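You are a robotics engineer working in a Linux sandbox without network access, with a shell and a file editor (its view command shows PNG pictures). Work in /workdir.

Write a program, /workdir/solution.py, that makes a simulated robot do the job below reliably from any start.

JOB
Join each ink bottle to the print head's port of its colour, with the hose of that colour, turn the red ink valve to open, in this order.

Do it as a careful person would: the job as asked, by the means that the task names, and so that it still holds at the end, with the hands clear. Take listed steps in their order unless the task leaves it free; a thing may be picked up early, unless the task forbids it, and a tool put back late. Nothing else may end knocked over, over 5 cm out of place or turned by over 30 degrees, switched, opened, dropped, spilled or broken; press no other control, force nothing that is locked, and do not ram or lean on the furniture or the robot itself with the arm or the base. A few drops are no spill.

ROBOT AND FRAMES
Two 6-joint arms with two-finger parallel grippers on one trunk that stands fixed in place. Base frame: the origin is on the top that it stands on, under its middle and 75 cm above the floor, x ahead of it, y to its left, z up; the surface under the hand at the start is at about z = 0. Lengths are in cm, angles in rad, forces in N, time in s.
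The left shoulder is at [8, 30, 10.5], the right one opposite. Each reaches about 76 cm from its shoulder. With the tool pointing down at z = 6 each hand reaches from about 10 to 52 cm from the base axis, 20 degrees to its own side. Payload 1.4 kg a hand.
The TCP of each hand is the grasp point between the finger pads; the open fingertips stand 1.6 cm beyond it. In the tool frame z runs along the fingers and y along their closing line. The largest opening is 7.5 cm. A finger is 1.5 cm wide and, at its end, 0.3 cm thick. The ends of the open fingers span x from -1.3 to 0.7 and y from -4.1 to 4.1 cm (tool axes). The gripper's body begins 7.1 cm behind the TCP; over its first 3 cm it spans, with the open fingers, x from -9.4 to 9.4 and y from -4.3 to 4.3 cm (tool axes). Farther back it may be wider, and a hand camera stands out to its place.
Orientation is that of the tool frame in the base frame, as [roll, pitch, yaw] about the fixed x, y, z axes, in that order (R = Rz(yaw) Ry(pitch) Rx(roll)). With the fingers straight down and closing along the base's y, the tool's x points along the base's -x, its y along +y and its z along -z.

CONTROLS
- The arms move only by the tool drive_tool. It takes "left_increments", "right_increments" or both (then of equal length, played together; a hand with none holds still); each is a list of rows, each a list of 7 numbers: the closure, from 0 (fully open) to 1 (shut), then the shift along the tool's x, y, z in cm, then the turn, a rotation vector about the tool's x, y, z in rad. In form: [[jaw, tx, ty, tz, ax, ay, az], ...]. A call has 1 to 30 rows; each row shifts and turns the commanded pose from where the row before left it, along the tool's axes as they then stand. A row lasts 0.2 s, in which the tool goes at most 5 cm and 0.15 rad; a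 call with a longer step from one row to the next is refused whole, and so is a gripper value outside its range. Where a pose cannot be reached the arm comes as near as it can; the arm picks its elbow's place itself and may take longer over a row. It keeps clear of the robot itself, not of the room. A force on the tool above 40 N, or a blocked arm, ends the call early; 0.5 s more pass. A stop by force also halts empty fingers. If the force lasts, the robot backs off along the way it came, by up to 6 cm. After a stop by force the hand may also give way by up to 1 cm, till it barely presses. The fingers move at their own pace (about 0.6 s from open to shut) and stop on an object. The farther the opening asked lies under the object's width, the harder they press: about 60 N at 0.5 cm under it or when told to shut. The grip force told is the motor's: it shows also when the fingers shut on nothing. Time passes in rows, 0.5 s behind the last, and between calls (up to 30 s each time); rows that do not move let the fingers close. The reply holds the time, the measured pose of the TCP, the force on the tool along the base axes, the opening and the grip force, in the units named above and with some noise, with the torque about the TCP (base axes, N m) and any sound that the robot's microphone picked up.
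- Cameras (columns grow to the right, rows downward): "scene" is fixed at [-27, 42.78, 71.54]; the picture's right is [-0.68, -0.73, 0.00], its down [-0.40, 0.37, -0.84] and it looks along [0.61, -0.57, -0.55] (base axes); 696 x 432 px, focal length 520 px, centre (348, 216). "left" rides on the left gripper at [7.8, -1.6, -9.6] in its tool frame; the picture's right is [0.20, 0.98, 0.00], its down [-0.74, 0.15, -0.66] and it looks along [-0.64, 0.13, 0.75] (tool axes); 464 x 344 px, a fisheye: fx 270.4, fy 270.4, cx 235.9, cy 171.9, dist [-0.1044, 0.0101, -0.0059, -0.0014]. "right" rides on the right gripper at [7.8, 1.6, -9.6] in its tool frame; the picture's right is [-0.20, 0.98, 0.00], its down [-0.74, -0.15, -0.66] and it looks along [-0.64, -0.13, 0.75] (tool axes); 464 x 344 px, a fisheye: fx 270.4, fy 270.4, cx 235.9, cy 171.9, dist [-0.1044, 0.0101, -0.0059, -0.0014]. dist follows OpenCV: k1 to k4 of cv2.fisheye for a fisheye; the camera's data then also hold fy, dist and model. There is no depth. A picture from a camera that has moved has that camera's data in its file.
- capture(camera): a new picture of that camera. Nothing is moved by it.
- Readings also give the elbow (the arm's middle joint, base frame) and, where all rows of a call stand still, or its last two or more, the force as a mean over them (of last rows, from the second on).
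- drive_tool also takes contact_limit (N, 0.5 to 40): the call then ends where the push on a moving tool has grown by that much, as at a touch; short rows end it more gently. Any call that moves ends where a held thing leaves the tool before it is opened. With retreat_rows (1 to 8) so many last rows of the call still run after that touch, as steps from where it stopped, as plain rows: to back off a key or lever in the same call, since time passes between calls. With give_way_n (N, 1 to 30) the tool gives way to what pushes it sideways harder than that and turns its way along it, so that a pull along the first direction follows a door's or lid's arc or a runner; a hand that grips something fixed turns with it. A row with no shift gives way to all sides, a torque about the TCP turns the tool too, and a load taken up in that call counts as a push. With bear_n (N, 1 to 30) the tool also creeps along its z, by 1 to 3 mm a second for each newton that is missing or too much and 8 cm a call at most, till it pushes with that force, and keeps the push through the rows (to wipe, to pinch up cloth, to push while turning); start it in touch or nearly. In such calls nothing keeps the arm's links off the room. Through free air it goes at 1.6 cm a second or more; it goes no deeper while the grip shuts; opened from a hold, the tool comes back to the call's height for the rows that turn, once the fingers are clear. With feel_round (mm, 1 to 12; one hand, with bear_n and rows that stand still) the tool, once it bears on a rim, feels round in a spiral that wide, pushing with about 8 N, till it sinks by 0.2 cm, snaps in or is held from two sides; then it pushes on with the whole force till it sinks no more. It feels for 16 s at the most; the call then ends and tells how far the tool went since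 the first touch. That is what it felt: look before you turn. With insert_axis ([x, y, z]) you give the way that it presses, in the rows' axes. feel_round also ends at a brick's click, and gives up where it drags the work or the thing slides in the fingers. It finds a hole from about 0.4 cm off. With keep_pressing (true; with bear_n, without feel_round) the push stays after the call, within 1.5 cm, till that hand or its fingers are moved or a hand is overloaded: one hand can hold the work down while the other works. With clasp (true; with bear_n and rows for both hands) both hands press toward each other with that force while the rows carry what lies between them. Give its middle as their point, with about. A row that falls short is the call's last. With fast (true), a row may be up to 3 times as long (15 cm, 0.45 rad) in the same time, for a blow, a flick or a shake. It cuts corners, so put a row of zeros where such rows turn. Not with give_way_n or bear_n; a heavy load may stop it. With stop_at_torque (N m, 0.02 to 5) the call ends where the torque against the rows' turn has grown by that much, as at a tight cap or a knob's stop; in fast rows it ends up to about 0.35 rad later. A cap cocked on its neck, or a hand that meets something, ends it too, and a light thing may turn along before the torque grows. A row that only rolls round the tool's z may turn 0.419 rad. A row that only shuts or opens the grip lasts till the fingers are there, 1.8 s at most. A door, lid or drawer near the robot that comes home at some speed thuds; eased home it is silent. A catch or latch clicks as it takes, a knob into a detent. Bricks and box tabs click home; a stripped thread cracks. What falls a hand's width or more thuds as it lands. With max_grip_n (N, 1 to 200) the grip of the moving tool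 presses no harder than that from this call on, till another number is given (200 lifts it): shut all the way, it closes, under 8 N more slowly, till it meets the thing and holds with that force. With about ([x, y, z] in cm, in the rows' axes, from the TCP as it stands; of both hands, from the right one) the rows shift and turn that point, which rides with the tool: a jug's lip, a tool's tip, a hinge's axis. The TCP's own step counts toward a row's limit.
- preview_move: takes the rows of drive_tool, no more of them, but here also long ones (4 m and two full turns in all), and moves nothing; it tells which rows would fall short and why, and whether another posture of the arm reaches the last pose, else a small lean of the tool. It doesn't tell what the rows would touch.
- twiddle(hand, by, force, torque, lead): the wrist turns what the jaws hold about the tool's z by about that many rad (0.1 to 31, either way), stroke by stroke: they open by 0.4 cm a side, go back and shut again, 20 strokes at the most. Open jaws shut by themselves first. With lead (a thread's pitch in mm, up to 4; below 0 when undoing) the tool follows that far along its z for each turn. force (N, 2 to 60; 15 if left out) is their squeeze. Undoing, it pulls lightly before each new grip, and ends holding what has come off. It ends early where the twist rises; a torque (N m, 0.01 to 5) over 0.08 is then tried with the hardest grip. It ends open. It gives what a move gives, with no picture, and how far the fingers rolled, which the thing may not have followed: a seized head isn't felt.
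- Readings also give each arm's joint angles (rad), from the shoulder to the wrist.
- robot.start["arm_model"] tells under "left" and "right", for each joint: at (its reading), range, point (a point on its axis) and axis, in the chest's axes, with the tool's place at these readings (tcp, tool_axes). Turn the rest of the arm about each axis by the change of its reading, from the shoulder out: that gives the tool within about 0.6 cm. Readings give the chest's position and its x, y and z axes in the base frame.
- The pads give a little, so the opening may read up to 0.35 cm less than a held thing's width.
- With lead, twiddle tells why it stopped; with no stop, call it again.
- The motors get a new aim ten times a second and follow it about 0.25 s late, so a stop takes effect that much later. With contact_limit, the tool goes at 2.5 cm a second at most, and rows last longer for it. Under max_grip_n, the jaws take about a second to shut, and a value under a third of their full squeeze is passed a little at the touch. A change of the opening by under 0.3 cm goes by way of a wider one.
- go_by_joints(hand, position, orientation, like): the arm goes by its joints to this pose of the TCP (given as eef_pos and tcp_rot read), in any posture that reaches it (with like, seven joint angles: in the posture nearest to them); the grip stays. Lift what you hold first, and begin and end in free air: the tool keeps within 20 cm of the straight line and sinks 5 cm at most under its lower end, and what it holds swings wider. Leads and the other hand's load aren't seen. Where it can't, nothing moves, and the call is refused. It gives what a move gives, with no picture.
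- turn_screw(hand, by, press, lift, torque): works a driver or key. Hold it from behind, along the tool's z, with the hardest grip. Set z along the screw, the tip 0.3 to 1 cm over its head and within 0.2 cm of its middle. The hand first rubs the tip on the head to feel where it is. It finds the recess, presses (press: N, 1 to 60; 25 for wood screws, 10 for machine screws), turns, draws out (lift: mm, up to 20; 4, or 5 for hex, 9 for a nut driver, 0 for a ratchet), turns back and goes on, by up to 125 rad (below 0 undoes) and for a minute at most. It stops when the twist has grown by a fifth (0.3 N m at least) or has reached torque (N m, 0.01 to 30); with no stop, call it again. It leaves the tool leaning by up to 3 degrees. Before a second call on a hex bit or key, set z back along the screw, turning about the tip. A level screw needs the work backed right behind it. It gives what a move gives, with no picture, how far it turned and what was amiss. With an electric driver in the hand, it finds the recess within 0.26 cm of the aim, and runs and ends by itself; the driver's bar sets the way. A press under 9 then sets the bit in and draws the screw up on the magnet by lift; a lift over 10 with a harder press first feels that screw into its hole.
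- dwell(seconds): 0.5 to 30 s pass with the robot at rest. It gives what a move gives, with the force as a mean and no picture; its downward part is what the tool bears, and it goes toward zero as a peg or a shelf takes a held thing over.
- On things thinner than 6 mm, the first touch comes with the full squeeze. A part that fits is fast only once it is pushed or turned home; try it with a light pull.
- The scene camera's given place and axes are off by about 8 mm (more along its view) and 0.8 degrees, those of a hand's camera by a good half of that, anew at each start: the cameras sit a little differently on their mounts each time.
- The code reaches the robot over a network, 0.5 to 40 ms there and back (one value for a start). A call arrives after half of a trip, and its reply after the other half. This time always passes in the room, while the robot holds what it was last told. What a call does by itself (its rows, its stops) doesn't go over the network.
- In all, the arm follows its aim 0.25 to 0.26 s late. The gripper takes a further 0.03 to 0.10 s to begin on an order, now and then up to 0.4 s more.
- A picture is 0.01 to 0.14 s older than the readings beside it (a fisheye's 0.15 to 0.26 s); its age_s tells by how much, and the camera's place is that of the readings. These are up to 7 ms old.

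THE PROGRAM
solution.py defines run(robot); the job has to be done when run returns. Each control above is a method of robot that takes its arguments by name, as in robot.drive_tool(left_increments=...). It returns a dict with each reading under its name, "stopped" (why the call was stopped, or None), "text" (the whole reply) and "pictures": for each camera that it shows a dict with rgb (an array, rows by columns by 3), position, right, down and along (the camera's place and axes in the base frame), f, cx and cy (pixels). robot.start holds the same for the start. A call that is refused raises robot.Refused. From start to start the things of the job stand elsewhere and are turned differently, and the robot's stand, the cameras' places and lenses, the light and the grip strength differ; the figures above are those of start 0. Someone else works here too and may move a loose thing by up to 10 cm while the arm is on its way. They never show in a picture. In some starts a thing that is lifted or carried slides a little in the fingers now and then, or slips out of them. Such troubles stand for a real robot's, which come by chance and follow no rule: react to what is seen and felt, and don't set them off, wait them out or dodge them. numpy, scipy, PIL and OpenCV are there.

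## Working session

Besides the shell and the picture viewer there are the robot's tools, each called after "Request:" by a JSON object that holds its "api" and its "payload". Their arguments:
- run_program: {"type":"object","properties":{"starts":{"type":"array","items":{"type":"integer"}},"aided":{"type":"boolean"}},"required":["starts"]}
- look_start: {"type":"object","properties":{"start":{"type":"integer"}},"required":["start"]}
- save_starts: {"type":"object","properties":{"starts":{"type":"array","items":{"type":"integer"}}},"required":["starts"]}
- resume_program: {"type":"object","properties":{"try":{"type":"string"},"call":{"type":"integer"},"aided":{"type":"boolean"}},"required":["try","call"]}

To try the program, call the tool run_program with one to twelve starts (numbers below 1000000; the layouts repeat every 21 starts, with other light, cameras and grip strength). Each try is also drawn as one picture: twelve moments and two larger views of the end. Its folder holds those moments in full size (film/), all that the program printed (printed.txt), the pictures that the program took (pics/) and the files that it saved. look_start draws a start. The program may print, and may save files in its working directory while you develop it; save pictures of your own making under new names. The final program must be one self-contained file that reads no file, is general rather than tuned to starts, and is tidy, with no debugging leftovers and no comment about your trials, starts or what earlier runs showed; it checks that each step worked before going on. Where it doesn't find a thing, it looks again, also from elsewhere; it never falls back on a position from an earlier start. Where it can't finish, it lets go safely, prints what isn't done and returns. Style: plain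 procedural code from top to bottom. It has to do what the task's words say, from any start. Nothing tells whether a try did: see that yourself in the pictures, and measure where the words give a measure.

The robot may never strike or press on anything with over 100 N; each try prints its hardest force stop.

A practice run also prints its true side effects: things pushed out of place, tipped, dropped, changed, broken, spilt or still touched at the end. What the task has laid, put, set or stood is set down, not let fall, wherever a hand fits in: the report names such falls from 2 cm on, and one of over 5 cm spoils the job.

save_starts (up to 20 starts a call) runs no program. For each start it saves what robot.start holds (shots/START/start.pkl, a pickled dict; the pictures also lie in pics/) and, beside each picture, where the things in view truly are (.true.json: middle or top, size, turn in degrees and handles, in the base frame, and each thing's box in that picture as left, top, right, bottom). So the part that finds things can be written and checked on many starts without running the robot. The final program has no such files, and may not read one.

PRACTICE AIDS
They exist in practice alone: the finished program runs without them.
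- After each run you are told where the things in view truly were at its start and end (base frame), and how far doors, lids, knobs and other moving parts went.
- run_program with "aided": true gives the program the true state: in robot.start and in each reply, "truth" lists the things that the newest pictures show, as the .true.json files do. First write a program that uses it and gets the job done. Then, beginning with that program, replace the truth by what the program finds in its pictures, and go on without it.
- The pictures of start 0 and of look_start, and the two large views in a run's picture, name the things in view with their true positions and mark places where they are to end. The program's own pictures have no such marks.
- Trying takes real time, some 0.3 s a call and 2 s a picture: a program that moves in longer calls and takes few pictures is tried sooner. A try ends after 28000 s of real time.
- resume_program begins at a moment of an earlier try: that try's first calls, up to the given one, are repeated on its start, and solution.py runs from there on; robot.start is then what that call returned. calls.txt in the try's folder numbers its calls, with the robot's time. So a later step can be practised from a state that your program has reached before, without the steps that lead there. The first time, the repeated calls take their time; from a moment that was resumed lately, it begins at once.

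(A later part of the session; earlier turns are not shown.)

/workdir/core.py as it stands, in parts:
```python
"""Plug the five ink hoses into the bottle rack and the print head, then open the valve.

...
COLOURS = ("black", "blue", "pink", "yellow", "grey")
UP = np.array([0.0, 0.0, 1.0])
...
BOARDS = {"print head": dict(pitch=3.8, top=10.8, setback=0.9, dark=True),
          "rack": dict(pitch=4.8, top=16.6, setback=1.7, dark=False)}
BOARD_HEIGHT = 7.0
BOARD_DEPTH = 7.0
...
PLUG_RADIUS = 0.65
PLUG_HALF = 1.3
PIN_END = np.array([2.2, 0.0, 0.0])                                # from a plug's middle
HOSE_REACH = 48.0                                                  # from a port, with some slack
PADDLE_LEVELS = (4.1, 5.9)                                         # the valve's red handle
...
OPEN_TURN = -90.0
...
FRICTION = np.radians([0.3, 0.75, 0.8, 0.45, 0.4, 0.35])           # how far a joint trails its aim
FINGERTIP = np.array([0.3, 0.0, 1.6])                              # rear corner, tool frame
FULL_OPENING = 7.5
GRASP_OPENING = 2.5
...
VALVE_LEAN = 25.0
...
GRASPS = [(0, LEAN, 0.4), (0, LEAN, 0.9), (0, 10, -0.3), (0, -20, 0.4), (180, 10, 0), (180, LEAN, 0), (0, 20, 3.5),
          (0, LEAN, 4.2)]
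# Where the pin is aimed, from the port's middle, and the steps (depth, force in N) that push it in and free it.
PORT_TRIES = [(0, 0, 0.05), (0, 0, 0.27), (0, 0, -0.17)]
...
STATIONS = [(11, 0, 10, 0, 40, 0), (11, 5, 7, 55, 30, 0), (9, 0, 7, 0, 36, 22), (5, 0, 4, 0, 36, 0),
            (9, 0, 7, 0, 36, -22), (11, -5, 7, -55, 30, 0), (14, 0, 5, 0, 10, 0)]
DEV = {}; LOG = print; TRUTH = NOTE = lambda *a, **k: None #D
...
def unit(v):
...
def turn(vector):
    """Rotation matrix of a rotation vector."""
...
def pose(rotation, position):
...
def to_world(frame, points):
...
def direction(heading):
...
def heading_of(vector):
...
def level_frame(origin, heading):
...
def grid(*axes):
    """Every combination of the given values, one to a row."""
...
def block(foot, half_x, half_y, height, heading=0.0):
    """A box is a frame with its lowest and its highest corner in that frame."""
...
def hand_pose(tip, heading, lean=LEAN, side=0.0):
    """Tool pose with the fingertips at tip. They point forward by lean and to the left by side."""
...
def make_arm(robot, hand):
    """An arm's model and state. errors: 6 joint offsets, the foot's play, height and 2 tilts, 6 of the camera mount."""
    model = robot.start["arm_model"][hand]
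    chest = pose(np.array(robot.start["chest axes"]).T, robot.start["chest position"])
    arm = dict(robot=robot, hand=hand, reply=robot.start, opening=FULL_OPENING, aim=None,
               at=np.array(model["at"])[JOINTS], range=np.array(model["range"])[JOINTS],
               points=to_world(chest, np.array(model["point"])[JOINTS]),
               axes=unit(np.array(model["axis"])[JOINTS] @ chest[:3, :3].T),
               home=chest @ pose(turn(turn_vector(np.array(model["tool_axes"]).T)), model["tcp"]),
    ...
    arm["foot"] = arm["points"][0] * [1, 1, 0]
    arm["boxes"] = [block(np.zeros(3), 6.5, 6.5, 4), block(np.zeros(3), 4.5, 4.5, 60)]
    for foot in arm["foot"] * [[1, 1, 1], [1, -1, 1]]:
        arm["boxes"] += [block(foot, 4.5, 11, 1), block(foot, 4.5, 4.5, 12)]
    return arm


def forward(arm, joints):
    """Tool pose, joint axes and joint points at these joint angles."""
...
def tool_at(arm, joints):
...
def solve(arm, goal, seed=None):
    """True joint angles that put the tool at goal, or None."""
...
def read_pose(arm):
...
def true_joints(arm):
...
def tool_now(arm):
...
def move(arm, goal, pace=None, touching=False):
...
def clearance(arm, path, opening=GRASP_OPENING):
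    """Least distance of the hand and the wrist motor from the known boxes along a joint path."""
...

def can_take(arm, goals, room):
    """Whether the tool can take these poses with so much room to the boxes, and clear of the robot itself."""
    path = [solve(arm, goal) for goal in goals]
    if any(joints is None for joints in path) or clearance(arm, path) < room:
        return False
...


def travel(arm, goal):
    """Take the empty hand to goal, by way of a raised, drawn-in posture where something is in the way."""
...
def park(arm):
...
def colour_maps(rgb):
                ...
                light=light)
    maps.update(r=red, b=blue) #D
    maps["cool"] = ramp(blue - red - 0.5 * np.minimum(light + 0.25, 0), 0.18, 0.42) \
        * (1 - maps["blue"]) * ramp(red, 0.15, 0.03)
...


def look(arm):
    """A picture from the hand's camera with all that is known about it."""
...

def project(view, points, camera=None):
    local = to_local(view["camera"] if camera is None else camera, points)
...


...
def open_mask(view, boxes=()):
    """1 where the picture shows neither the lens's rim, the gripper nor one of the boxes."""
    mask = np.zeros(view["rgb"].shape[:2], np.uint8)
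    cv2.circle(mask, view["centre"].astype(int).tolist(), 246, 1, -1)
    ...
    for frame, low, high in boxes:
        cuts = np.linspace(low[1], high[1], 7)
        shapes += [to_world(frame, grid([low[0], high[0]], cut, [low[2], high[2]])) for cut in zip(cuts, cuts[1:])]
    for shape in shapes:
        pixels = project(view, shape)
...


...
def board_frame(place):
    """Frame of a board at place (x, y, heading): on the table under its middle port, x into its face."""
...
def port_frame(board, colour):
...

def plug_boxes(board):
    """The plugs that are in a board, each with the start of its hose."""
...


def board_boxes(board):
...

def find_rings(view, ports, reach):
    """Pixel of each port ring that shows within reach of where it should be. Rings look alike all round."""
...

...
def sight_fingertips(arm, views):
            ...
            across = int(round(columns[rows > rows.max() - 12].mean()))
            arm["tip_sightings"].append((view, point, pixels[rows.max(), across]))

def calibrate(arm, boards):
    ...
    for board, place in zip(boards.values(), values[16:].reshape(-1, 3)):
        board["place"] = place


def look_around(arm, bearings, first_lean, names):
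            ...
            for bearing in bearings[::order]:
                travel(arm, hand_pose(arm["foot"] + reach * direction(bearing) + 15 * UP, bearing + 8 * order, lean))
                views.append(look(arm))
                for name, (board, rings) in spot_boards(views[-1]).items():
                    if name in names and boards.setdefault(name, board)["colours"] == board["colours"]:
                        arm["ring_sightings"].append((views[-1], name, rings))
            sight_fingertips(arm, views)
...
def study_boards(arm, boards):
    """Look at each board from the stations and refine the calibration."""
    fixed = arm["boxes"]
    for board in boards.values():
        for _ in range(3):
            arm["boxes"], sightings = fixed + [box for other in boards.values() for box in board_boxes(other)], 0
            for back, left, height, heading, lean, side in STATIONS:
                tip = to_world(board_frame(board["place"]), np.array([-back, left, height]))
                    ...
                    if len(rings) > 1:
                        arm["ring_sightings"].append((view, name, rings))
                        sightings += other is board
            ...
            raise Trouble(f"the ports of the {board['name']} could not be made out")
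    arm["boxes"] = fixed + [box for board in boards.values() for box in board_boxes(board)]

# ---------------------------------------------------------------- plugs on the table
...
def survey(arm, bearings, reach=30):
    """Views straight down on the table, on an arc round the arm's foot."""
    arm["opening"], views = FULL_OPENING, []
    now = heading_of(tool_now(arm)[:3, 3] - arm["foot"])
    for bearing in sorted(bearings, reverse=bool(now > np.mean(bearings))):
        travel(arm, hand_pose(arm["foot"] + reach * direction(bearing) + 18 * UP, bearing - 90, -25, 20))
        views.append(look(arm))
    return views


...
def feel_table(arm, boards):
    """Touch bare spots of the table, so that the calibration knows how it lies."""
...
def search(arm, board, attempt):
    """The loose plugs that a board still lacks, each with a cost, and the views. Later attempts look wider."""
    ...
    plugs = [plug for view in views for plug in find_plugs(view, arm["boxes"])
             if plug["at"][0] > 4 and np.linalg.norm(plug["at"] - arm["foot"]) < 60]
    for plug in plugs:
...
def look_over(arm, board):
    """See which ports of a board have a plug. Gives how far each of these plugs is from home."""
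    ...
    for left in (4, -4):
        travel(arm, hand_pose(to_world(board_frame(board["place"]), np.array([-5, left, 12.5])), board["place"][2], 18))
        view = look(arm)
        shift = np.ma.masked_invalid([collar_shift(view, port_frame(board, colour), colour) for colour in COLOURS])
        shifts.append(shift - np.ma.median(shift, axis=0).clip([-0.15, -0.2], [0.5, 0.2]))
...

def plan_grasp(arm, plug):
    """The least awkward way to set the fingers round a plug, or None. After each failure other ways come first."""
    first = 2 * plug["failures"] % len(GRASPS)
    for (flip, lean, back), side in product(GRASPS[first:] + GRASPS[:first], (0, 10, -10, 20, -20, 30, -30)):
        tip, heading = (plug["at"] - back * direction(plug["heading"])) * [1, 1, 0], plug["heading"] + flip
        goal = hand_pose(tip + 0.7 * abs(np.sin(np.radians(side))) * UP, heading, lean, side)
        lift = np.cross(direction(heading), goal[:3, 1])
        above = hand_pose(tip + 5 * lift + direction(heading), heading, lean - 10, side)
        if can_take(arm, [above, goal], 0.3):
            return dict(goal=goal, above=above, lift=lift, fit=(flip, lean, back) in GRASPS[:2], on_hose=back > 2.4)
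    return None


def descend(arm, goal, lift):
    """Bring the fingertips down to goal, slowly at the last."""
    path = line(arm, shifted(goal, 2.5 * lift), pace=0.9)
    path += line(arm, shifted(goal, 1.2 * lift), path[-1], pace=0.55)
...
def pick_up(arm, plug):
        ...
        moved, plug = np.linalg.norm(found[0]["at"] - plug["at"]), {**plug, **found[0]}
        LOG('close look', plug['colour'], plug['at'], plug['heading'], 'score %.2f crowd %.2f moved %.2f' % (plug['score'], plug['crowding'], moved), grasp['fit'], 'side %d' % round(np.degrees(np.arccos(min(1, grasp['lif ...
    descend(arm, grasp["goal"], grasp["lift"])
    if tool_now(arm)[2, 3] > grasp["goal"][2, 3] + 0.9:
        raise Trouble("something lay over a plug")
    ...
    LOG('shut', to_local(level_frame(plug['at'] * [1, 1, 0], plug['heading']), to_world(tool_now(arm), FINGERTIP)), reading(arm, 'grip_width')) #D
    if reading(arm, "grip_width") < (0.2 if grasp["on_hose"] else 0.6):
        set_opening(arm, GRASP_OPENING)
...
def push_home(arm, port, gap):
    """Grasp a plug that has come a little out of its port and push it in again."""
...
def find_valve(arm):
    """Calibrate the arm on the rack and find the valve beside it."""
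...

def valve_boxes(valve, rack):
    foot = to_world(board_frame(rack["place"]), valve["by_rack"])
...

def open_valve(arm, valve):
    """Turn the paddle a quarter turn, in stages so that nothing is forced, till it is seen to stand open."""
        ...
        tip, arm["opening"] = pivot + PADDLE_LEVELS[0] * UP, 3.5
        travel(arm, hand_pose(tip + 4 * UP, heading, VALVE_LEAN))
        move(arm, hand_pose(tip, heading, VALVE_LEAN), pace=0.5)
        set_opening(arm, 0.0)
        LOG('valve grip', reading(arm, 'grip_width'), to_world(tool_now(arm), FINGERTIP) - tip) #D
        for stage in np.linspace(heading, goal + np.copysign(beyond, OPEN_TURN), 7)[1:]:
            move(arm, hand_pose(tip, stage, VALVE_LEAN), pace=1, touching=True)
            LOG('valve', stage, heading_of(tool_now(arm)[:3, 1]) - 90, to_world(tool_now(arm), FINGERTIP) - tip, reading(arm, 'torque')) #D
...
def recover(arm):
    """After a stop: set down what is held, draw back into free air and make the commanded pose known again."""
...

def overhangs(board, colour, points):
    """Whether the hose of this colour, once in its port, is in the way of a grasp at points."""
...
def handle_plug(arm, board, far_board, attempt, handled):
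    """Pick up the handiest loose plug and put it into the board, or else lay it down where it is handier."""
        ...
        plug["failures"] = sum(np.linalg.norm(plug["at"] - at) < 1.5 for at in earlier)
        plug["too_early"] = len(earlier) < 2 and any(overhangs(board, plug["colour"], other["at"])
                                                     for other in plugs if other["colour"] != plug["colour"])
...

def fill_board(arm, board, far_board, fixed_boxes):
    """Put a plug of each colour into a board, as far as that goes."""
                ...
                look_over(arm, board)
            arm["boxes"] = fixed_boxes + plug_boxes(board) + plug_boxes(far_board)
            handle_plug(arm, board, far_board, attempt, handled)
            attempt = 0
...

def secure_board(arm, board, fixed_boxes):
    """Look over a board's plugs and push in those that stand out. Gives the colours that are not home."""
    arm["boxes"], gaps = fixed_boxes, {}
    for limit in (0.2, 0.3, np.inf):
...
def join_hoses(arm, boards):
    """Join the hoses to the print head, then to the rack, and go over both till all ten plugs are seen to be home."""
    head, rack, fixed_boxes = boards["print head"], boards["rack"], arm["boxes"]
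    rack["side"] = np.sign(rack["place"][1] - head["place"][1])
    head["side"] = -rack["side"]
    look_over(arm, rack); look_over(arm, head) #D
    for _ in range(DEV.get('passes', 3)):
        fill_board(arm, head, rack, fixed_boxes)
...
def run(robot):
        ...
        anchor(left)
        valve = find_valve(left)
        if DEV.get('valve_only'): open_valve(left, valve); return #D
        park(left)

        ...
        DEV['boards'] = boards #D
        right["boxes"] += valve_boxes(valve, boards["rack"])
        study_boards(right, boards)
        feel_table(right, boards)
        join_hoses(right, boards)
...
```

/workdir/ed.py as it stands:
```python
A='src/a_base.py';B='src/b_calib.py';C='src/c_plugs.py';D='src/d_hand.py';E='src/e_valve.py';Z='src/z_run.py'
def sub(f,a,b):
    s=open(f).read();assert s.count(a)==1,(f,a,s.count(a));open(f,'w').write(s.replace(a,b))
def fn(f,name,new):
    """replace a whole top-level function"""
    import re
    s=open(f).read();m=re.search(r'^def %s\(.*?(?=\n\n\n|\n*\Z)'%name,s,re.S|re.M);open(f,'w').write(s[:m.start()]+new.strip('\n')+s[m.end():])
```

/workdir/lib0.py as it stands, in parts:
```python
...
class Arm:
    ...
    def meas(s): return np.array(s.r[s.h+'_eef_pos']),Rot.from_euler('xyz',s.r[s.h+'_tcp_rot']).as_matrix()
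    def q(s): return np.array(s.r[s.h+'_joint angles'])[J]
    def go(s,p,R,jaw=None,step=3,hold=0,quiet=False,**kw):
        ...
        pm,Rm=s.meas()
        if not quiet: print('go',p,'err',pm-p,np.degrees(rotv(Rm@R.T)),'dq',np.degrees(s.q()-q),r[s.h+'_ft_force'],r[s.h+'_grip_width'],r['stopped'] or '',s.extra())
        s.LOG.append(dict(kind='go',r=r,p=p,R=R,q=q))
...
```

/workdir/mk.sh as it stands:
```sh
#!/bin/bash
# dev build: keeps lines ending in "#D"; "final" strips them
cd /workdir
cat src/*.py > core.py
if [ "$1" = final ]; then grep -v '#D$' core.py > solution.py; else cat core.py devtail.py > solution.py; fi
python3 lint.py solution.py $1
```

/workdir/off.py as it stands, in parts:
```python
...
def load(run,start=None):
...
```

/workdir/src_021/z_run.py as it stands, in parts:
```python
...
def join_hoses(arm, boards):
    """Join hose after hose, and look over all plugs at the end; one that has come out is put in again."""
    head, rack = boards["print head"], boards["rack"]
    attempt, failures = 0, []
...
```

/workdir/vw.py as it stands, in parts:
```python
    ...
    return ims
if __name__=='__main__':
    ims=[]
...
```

View /workdir/v/a.png

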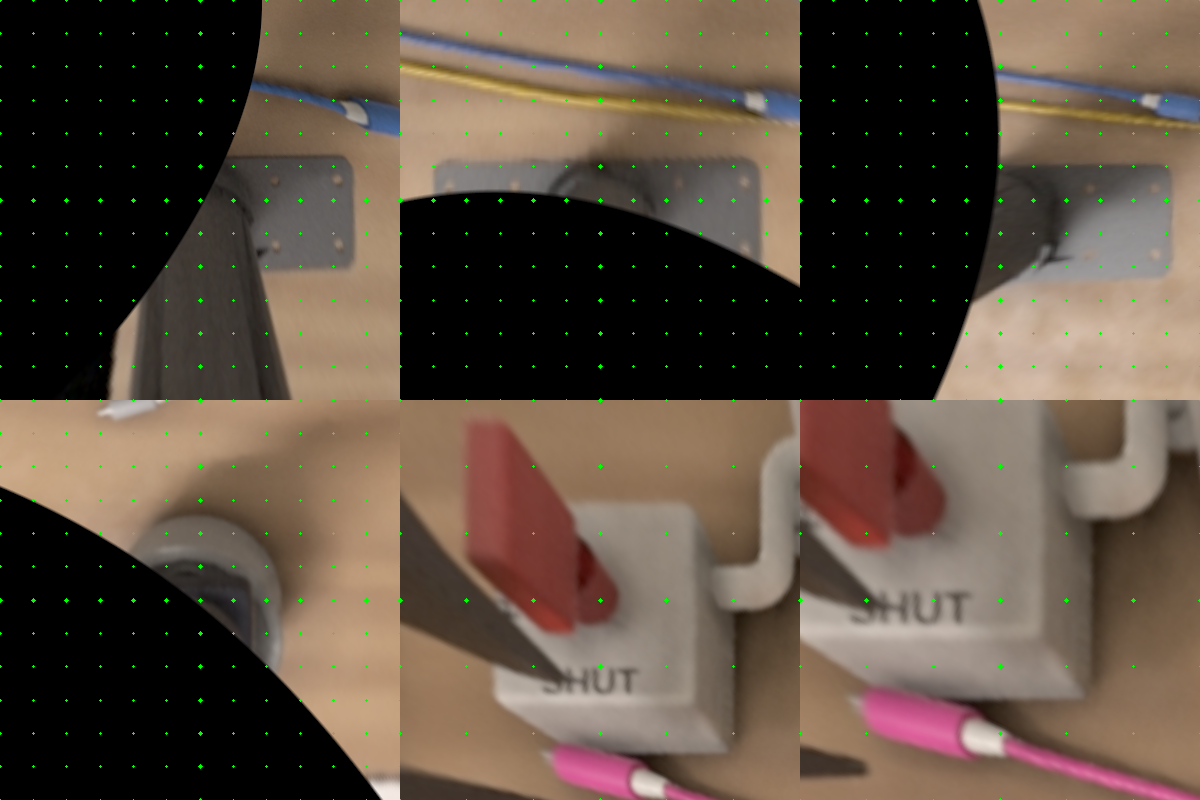

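```bash
cd /workdir && python3 - <<'X'
from ed import *
sub(A,'''    arm["boxes"] = [block(np.zeros(3), 6.5, 6.5, 4), block(np.zeros(3), 4.5, 4.5, 60)]
    for foot in arm["foot"] * [[1, 1, 1], [1, -1, 1]]:
        arm["boxes"] += [block(foot, 4.5, 11, 1), block(foot, 4.5, 4.5, 12)]
    return arm
''','''    arm["boxes"] = robot_boxes(arm)
    return arm


def robot_boxes(arm):
    """The trunk and the arms' feet. They stand where the readings are true for a hand held straight ahead."""
    middle = (tool_at(arm, AHEAD + arm["errors"][:6]) - forward(arm, AHEAD)[0])[:3, 3] * [1, 1, 0]
    boxes = [block(middle, 5, 5, 4), block(middle, 3.5, 3.5, 40)]
    for foot in (arm["foot"], middle + arm["foot"] * [1, -1, 1]):
        boxes += [block(foot - [0.9, 0, 0], 3.5, 10, 1), block(foot, 3.8, 3.8, 12)]
    return boxes
''')
sub(A,'''FINGERTIP = ''','''AHEAD = np.array([0, 0.43, 1.31, 1.41, 1.57, 0])                   # hand straight ahead, fingers down
FINGERTIP = ''')
sub(A,'''# Where the pin is aimed''','''# Ways to fit the fingers beside it: their lean to the side, and how much wider they open than what they grasp.
TUCKS = [(side, slack) for sides in ((0, 10, -10, 20, -20), (30, -30)) for slack in (1.2, 0.6) for side in sides]
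# Where the pin is aimed''')
sub(A,'PLUG_HALF = 1.3\n','PLUG_HALF = 1.3\nHOSE_RADIUS = 0.25\n')
sub(A,'def can_take(arm, goals, room):','def can_take(arm, goals, room, opening=GRASP_OPENING):')
sub(A,'or clearance(arm, path) < room:','or clearance(arm, path, opening) < room:')
sub(A,'''        cuts = np.linspace(low[1], high[1], 7)
        shapes += [to_world(frame, grid([low[0], high[0]], cut, [low[2], high[2]])) for cut in zip(cuts, cuts[1:])]
''','''        step = (high - low) * np.eye(3)[(high - low).argmax()] / 8
        shapes += [to_world(frame, grid(*zip(low, high - 7 * step)) + piece * step) for piece in range(8)]
''')
sub(A,'mask = np.zeros(view["rgb"].shape[:2], np.uint8)','mask = np.zeros(view["maps"]["red"].shape, np.uint8)')
sub(A,'''    maps.update(r=red, b=blue) #D
''','')
sub(A,'''def project(view''','''def look_from(arm, tip, heading, lean, side=0.0):
    """A view with the fingertips at tip. The fingers lean farther outward where the arm's reach calls for it."""
    goal, hinge = hand_pose(np.zeros(3), heading, lean, side), unit(np.cross(tip - arm["foot"], UP))
    goals = [pose(turn(angle * hinge), tip) @ goal for angle in np.arange(0, 0.5, 0.08)]
    travel(arm, next((goal for goal in goals if solve(arm, goal) is not None), goals[0]))
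    return look(arm)


def slim(view):
    """What is worth keeping of a view."""
    return dict(view, rgb=None, maps=dict(red=view["maps"]["red"]))


def project(view''')
sub(B,'arm["tip_sightings"].append((view, point','arm["tip_sightings"].append((slim(view), point')
sub(B,'''                travel(arm, hand_pose(arm["foot"] + reach * direction(bearing) + 15 * UP, bearing + 8 * order, lean))
                views.append(look(arm))
''','''                tip = arm["foot"] + reach * direction(bearing) + 15 * UP
                views.append(look_from(arm, tip, bearing + 8 * order, lean))
''')
sub(B,'append((views[-1], name, rings))','append((slim(views[-1]), name, rings))')
sub(B,'append((view, name, rings))','append((slim(view), name, rings))')
sub(B,'''    fixed = arm["boxes"]
''','')
sub(B,'''            arm["boxes"], sightings = fixed + [box for other in boards.values() for box in board_boxes(other)], 0
''','''            sightings = 0
''')
sub(B,'''
    arm["boxes"] = fixed + [box for board in boards.values() for box in board_boxes(board)]''','')
sub(B,'''        board["place"] = place
''','''        board["place"] = place
    note_boxes(arm, boards.values())
''')
s=open(B).read();a=s.index('def plug_boxes');b=s.index('def find_rings')
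open(B,'w').write(s[:a]+'''def note_boxes(arm, boards):
    """List what the hand keeps clear of: the robot, the boards, the plugs in them and the valve."""
    arm["boxes"] = robot_boxes(arm)
    for board in boards:
        frame, half = board_frame(board["place"]), 2.5 * board["pitch"] + 0.5
        arm["boxes"] += [(frame, np.array([0, -half, 0]), np.array([BOARD_DEPTH, half, BOARD_HEIGHT])),
                         (frame, np.array([board["setback"], -half, 0]), np.array([BOARD_DEPTH, half, board["top"]])),
                         (frame, np.array([2, -half - 2.5, 0]), np.array([5.5, half + 2.5, 0.6]))]
        arm["boxes"] += [(port_frame(board, colour), np.array([-6, -0.7, -0.7]), np.array([0, 0.7, 0.7]))
                         for colour in board["joined"]]
        if "valve" in board:
            foot, heading = to_world(frame, board["valve"]), board["place"][2]
            arm["boxes"] += [block(foot, 3, 3, 3.1, heading), block(foot, 2.4, 0.9, 6.3, heading)]


'''+s[b:])
s=open(E).read();a=s.index('def valve_boxes');b=s.index('def open_valve');open(E,'w').write(s[:a]+s[b:])
sub(E,'''    arm["opening"], views = FULL_OPENING, []
    for heading in ahead + np.array([0, -40, -80]):
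        travel(arm, hand_pose(near + 11 * UP - direction(heading), heading, 25))
        views.append(look(arm))
''','''    arm["opening"] = FULL_OPENING
    views = [look_from(arm, near + 11 * UP - direction(heading), heading, VALVE_LEAN)
             for heading in ahead + np.array([0, -40, -80])]
''')
sub(C,'''    arm["opening"], views = FULL_OPENING, []
    now = heading_of(tool_now(arm)[:3, 3] - arm["foot"])
    for bearing in sorted(bearings, reverse=bool(now > np.mean(bearings))):
        travel(arm, hand_pose(arm["foot"] + reach * direction(bearing) + 18 * UP, bearing - 90, -25, 20))
        views.append(look(arm))
    return views
''','''    arm["opening"], now = FULL_OPENING, heading_of(tool_now(arm)[:3, 3] - arm["foot"])
    return [look_from(arm, arm["foot"] + reach * direction(bearing) + 18 * UP, bearing - 90, -25, 20)
            for bearing in sorted(bearings, reverse=bool(now > np.mean(bearings)))]
''')
sub(C,'''        travel(arm, hand_pose(to_world(board_frame(board["place"]), np.array([-5, left, 12.5])), board["place"][2], 18))
        view = look(arm)
''','''        view = look_from(arm, to_world(board_frame(board["place"]), np.array([-5, left, 12.5])), board["place"][2], 18)
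''')
sub(C,'plug["at"][0] > 4 and','plug["at"][0] > 3 and')
fn(D,'plan_grasp','''
def plan_grasp(arm, plug):
    """The least awkward way to set the fingers round a plug, or None. After each failure other ways come first."""
    first = 2 * plug["failures"] % len(GRASPS)
    for room, (flip, lean, back), (side, slack) in product(plug["rooms"], GRASPS[first:] + GRASPS[:first], TUCKS):
        tip, heading = (plug["at"] - back * direction(plug["heading"])) * [1, 1, 0], plug["heading"] + flip
        width = 2 * (PLUG_RADIUS if back < PLUG_HALF else HOSE_RADIUS)
        height = 0.7 * abs(np.sin(np.radians(side))) if back < PLUG_HALF else -0.35
        goal = hand_pose(tip + height * UP, heading, lean, side)
        lift = np.cross(direction(heading), goal[:3, 1])
        above = hand_pose(tip + 5 * lift + direction(heading), heading, lean - 10, side)
        if can_take(arm, [above, goal], room + slack / 4, width + slack):
            return dict(goal=goal, above=above, lift=lift, width=width, opening=width + slack,
                        fit=(flip, lean, back) in GRASPS[:2])
    return None
''')
sub(D,'for room, (flip, lean, back), (side, slack) in product(plug["rooms"], GRASPS','for (flip, lean, back), (side, slack) in product(GRASPS')
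sub(D,'room + slack / 4, width + slack)','slack / 4 - plug["urgency"], width + slack)')
sub(D,'''    descend(arm, grasp["goal"], grasp["lift"])
    if tool_now(arm)[2, 3] > grasp["goal"][2, 3] + 0.9:''','''    arm["opening"] = grasp["opening"]
    descend(arm, grasp["goal"], grasp["lift"])
    if tool_now(arm)[2, 3] > grasp["goal"][2, 3] + 1:''')
sub(D,'(0.2 if grasp["on_hose"] else 0.6)','0.4 * grasp["width"]')
sub(D,"grasp['fit'], 'side","'open %.1f' % grasp['opening'], grasp['fit'], 'side")
sub(Z,'''        plug["too_early"]''','''        plug["urgency"] = 0.15 * max(attempt - 1, 0)
        plug["too_early"]''')
s=open(Z).read()
s=s.replace(', fixed_boxes)',')').replace('''            arm["boxes"] = fixed_boxes + plug_boxes(board) + plug_boxes(far_board)
''','''            note_boxes(arm, [board, far_board])
''').replace('arm["boxes"], gaps = fixed_boxes, {}','gaps = {}').replace('head, rack, fixed_boxes = boards["print head"], boards["rack"], arm["boxes"]','head, rack = boards["print head"], boards["rack"]').replace('right["boxes"] += valve_boxes(valve, boards["rack"])','boards["rack"]["valve"] = valve["by_rack"]\n        note_boxes(right, boards.values())')
open(Z,'w').write(s)
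X
./mk.sh; cat > mock.py <<'E'
from off import *
import core,sys
class Rob:
    class Refused(Exception): pass
    def __init__(s): s.start=ST
    def preview_move(s,**k): return dict(text='ok')
ST=pickle.load(open('shots/1/start.pkl','rb'))
MIN=[9];SNAP=[1];ROWS=[0]
def msend(arm,aims):
    h=arm['hand'];arm['reply']=dict(arm['reply'],text='snap' if SNAP[0] else '',**{h+'_grip_width':max(arm['opening'],1.15)});arm['aim']=aims[-1]
f0=core.follow
def mfollow(arm,path,*a,**k):
    assert np.abs(np.diff([true_joints(arm)]+list(path),axis=0)).max()<.35,'jump'
    MIN[0]=min(MIN[0],clearance(arm,path,max(arm['opening'],1.2)));ROWS[0]+=len(path)+3
    lead=arm['lead'].copy();f0(arm,path,*a,**k);arm['lead']=lead;arm['reply'][arm['hand']+'_joint angles']=np.insert(path[-1]-arm['errors'][:6],2,0)
core.send=msend;core.follow=mfollow;core.look=lambda arm:{};core.measure_grip=lambda v,g:g;core.LOG=lambda *a:None
def fs(arm,views,near,heading,width):
    s=near*[1,1,0]+grid(np.arange(-12,13),np.arange(-12,13),[0]);return s[np.argsort(np.linalg.norm(s-near,axis=1))]
core.free_spots=fs;core.calibrate=lambda *a:None
def cs(*a): core.DEV['col']=[];return [0,0]
core.collar_shift=cs
def setup(e,hand='right'):
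    arm=make_arm(Rob(),hand);arm['aim']=read_pose(arm);arm['errors'][3:6]=np.radians(e);m=robot_boxes(arm)[0][0][:3,3]
    B={'rack':dict(BOARDS['rack'],name='rack',side=1,valve=np.array([-2,19,0]),place=m+[45,-8.5,0],colours=COLOURS,joined=set()),'print head':dict(BOARDS['print head'],name='print head',side=-1,place=m+[45,-38.5,0],colours=('pink','grey','black','yellow','blue'),joined=set())}
    note_boxes(arm,B.values())
    return arm,B,m
def one(e,x,y,h,c,seated=(),attempt=0):
    arm,B,m=setup(e);MIN[0]=9;ROWS[0]=0;b,o=(B['rack'],B['print head'])[::1 if y>-24 else -1];info=[]
    core.find_plugs=lambda *a:[dict(at=m+[x,y,.65],heading=h,colour=c,score=.9,crowding=0,range=20)]
    core.LOG=lambda *a:info.append(' '.join(map(str,a[-3:])).replace('open ','').replace('side ','s').replace(' True','').replace('False','UNFIT')) if a[0]=='close look' else None
    b['joined']=set(seated)-{c};o['joined']={c} if y>-24 else set();note_boxes(arm,B.values())
    try:
        handle_plug(arm,b,o,attempt,[]);r=''
        if c in b['joined']: push_home(arm,port_frame(b,c),.3)
    except Trouble as t: r=str(t).upper()
    return '(%g %g %g) %s%s c%.1f'%(x,y,h,r,info[0] if info else '',MIN[0])
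def fixed(e):
    o=[]
    def T(n,f):
        try: f()
        except Trouble as t: o.append(n+': '+str(t))
    arm,B,m=setup(e);T('park',lambda:park(arm));T('feel',lambda:feel_table(arm,B));o.append(len(arm['touches']))
    for b in B.values():
        T('over',lambda:look_over(arm,b));core.find_plugs=lambda *a:[]
        for k in range(4): T('search',lambda:search(arm,b,k))
        o.append(sum(can_take(arm,[hand_pose(to_world(board_frame(b['place']),np.array([-s[0],s[1],s[2]])),*s[3:])],2) for s in STATIONS))
    arm,B,m=setup(e,'left');b=B['rack'];o.append(sum(can_take(arm,[hand_pose(to_world(board_frame(b['place']),np.array([-s[0],s[1],s[2]])),*s[3:])],2) for s in STATIONS))
    hs=iter([0,-90]);core.paddle_footprint=lambda *a:to_world(level_frame(m+[43,10.5,0],next(hs)),grid([-1.9,1.1],[-.4,.4],[0]))
    T('valve',lambda:open_valve(arm,dict(pivot=m+[43,10.5,0],heading=0)));T('lpark',lambda:park(arm))
    return o
C=[(43.4,-41.8,-76),(46,-56.9,-81),(12.5,-41,-101),(10,-48,-95),(43,-45,-67),(22,-45,-126),(27.6,-60,-81),(8,12,93),(10,5,109),(42.5,0,90),(41.5,4.5,85),(39,12,76),(38,17,80),(23.8,-1.2,160),(43.5,-1,50),(44,-3,80),(40,6,75)]
if __name__=='__main__':
    for e in eval(sys.argv[1]):
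        print(e,fixed(e));r=[one(e,*p,COLOURS[n%5]) for n,p in enumerate(C)];print('   ','; '.join(x for x in r if not any(e) or 'REACH' in x or 'THERE' in x))
E
time python3 mock.py "[(0,0,0),(-12,0,0),(12,0,0),(-8,8,8),(-8,-8,-8),(5,-8,8),(5,8,-8)]"
```

```text
Traceback (most recent call last):
ValueError: cannot convert float NaN to integer

The above exception was the direct cause of the following exception:

Traceback (most recent call last):
  File "/workdir/mock.py", line 54, in <module>
    print(e,fixed(e));r=[one(e,*p,COLOURS[n%5]) for n,p in enumerate(C)];print('   ','; '.join(x for x in r if not any(e) or 'REACH' in x or 'THERE' in x))
            ~~~~~^^^
  File "/workdir/mock.py", line 44, in fixed
    T('over',lambda:look_over(arm,b));core.find_plugs=lambda *a:[]
    ~^^^^^^^^^^^^^^^^^^^^^^^^^^^^^^^^
  File "/workdir/mock.py", line 40, in T
    try: f()
         ~^^
  File "/workdir/mock.py", line 44, in <lambda>
    T('over',lambda:look_over(arm,b));core.find_plugs=lambda *a:[]
                    ~~~~~~~~~^^^^^^^
  File "/workdir/core.py", line 813, in look_over
    LOG('collars', board['name'], shift.filled(np.nan).ravel(), *DEV.pop('col')) #D
                                  ~~~~~~~~~~~~^^^^^^^^
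TypeError: Cannot convert fill_value nan to dtype int64

real	0m0.838s
user	0m0.980s
sys	0m0.046s
```

```bash
cd /workdir && sed -i "s/return \[0,0\]/return [0.,0.]/" mock.py; time python3 mock.py "[(0,0,0),(-12,0,0),(12,0,0),(-8,8,8),(-8,-8,-8),(5,-8,8),(5,8,-8)]"
```

```text
(0, 0, 0) [4, 7, 7, 5]
    (43.4 -41.8 -76) 2.5 s20 c0.3; (46 -56.9 -81) 2.5 UNFIT s20 c1.1; (12.5 -41 -101) 2.5 s10 c0.7; (10 -48 -95) 2.5 s0 c0.9; (43 -45 -67) 2.5 s10 c0.6; (22 -45 -126) 2.5 s0 c0.9; (27.6 -60 -81) 2.5 s0 c0.9; (8 12 93) 2.5 s0 c0.5; (10 5 109) 2.5 s0 c0.9; (42.5 0 90) 2.5 s20 c0.9; (41.5 4.5 85) 2.5 s10 c0.7; (39 12 76) 1.9 s30 c0.1; (38 17 80) 2.5 s10 c0.8; (23.8 -1.2 160) 2.5 UNFIT s0 c5.7; (43.5 -1 50) 2.5 s20 c0.4; (44 -3 80) 1.7 UNFIT s20 c0.5; (40 6 75) 2.5 s0 c0.9
(-12, 0, 0) [4, 7, 7, 4, 'valve: a straight move was out of reach']
    
(12, 0, 0) [4, 7, 7, 5]
    
(-8, 8, 8) [4, 7, 7, 5]
    
(-8, -8, -8) [4, 7, 7, 4]
    (38 17 80) NO PLUG WAS FOUND WITHIN REACH c4.1
(5, -8, 8) [4, 7, 7, 5]
    
(5, 8, -8) [4, 7, 7, 6]
    
real	1m0.114s
user	1m0.072s
sys	0m0.140s
```

```bash
cd /workdir && python3 - <<'X'
from ed import *
sub(E,'''        travel(arm, hand_pose(tip + 4 * UP, heading, VALVE_LEAN))
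        move(arm, hand_pose(tip, heading, VALVE_LEAN), pace=0.5)
''','''        last = goal + np.copysign(beyond, OPEN_TURN)
        for lean in VALVE_LEAN + np.arange(0, 16, 5):
            if solve(arm, hand_pose(tip + 5 * UP, last, lean - 3)) is not None:
                break
        travel(arm, hand_pose(tip + 4 * UP, heading, lean))
        move(arm, hand_pose(tip, heading, lean), pace=0.5)
''')
sub(E,'np.linspace(heading, goal + np.copysign(beyond, OPEN_TURN), 7)','np.linspace(heading, last, 7)')
sub(E,'hand_pose(tip, stage, VALVE_LEAN)','hand_pose(tip, stage, lean)')
sub(Z,'''def overhangs''','''def persist(step, arm, *arguments):
    """Do a step, and try it again twice where it does not work."""
    for _ in range(2):
        try:
            return step(arm, *arguments)
        except Trouble as trouble:
            print("Trying again:", trouble)
            recover(arm)
    return step(arm, *arguments)


def overhangs''')
fn(Z,'secure_board','''
def secure_board(arm, board):
    """Look over a board's plugs and push in those that stand out. Gives the colours that are not home."""
    for limit in (0.2, 0.3, np.inf):
        gaps = look_over(arm, board)
        loose = [colour for colour, gap in gaps.items() if gap > limit]
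        if not loose:
            return [colour for colour in COLOURS if gaps.get(colour, np.inf) > 0.4]
        for colour in loose:
            push_home(arm, port_frame(board, colour), gaps[colour])
''')
sub(Z,'for colour in secure_board(arm, board)]','for colour in persist(secure_board, arm, board)]')
sub(Z,'valve = find_valve(left)','valve = persist(find_valve, left)')
sub(Z,'        study_boards(right, boards)\n        feel_table(right, boards)','        persist(study_boards, right, boards)\n        persist(feel_table, right, boards)')
sub(Z,'        open_valve(left, valve)\n','        persist(open_valve, left, valve)\n')
sub(Z,'    look_over(arm, rack); look_over(arm, head) #D\n','')
X
./mk.sh; python3 -c "
from mock import *
for e in [(0,0,0),(-12,0,0),(-10,8,0),(-14,0,0)]: print(fixed(e))"; grep -h collars runs/022*/dev.txt | grep nan | awk '{for(i=NF-4;i<=NF;i++) printf "%s ",$i; print ""}' | head -24; (while sleep 20; do free -m | sed -n 2p; done > mem.log 2>&1 &)
```

```text
[4, 7, 7, 5]
[4, 7, 7, 4]
[4, 7, 7, 4]
['park: a place was out of reach', 4, 7, 7, 4, 'lpark: a place was out of reach']
0.00/0.37/0.00 0.00/0.32/0.00 0.00/0.39/0.00 0.00/0.32/0.00 0.00/0.32/0.00 
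0.00/0.36/0.00 0.00/0.32/0.00 0.00/0.41/0.00 0.00/0.37/0.00 0.00/0.43/0.00 
0.45/0.58/0.00 0.00/0.12/0.00 0.37/0.59/0.00 0.00/0.11/0.00 0.07/0.23/0.00 
0.30/0.53/0.00 0.37/0.45/0.00 0.07/0.27/0.00 0.43/0.58/0.00 0.07/0.25/0.00 
1.47/1.56/1.00 1.00/1.04/0.99 0.95/1.19/1.00 0.00/0.12/0.00 0.35/0.96/1.00 
1.47/1.52/1.00 1.16/1.24/1.00 0.80/0.91/1.00 0.28/0.52/0.00 0.35/0.83/0.99 
0.00/0.40/0.00 0.94/1.14/0.96 0.98/1.17/1.00 0.00/0.36/0.00 0.31/0.69/1.00 
0.06/0.30/0.00 0.91/1.00/1.00 0.93/1.13/1.00 0.00/0.36/0.00 0.35/0.86/1.00 
0.00/0.35/0.00 0.00/0.32/0.00 0.00/0.38/0.00 0.00/0.33/0.00 0.00/0.30/0.00 
0.00/0.33/0.00 0.00/0.32/0.00 0.00/0.38/0.00 0.00/0.34/0.00 0.00/0.35/0.00 
0.48/0.68/0.00 0.00/0.10/0.00 0.36/0.54/0.00 0.11/0.28/0.00 0.09/0.22/0.00 
0.24/0.41/0.00 0.29/0.39/0.00 0.08/0.29/0.00 0.20/0.43/0.00 0.07/0.21/0.00 
0.00/0.37/0.00 0.00/0.31/0.00 0.00/0.37/0.00 0.00/0.33/0.00 0.00/0.31/0.00 
0.00/0.34/0.00 0.00/0.30/0.00 0.00/0.37/0.00 0.00/0.34/0.00 0.00/0.35/0.00 
0.98/1.18/1.00 0.88/1.10/1.00 0.94/1.12/1.00 1.18/1.22/1.00 0.00/0.29/0.00 
0.68/0.99/0.87 0.86/0.98/1.00 0.92/1.07/1.00 1.19/1.25/1.00 0.00/0.35/0.00 
0.00/0.35/0.00 0.00/0.33/0.00 0.00/0.35/0.00 0.00/0.30/0.00 0.00/0.29/0.00 
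0.00/0.34/0.00 0.17/0.28/0.00 0.00/0.40/0.00 0.00/0.34/0.00 0.00/0.32/0.00 
0.40/0.47/0.00 0.00/0.12/0.00 0.35/0.55/0.00 0.00/0.11/0.00 0.06/0.21/0.00 
0.21/0.41/0.00 0.22/0.33/0.00 0.08/0.29/0.00 0.31/0.47/0.00 0.02/0.20/0.00 
0.00/0.28/0.00 0.00/0.29/0.00 0.00/0.33/0.00 0.00/0.29/0.00 0.00/0.27/0.00 
0.00/0.31/0.00 0.00/0.29/0.00 0.00/0.32/0.00 0.00/0.32/0.00 0.00/0.29/0.00 
0.39/0.44/0.00 0.00/0.11/0.00 0.40/0.51/0.00 0.02/0.12/0.00 0.09/0.23/0.00 
0.19/0.40/0.00 0.29/0.37/0.00 0.12/0.29/0.00 0.36/0.48/0.00 0.07/0.20/0.00 
```

```bash
cd /workdir && python3 -c "
from ed import *
sub(A,'17 * UP, bearing, 20))','17 * UP, bearing, 32))')" && ./mk.sh
```

```text
(no output)
```

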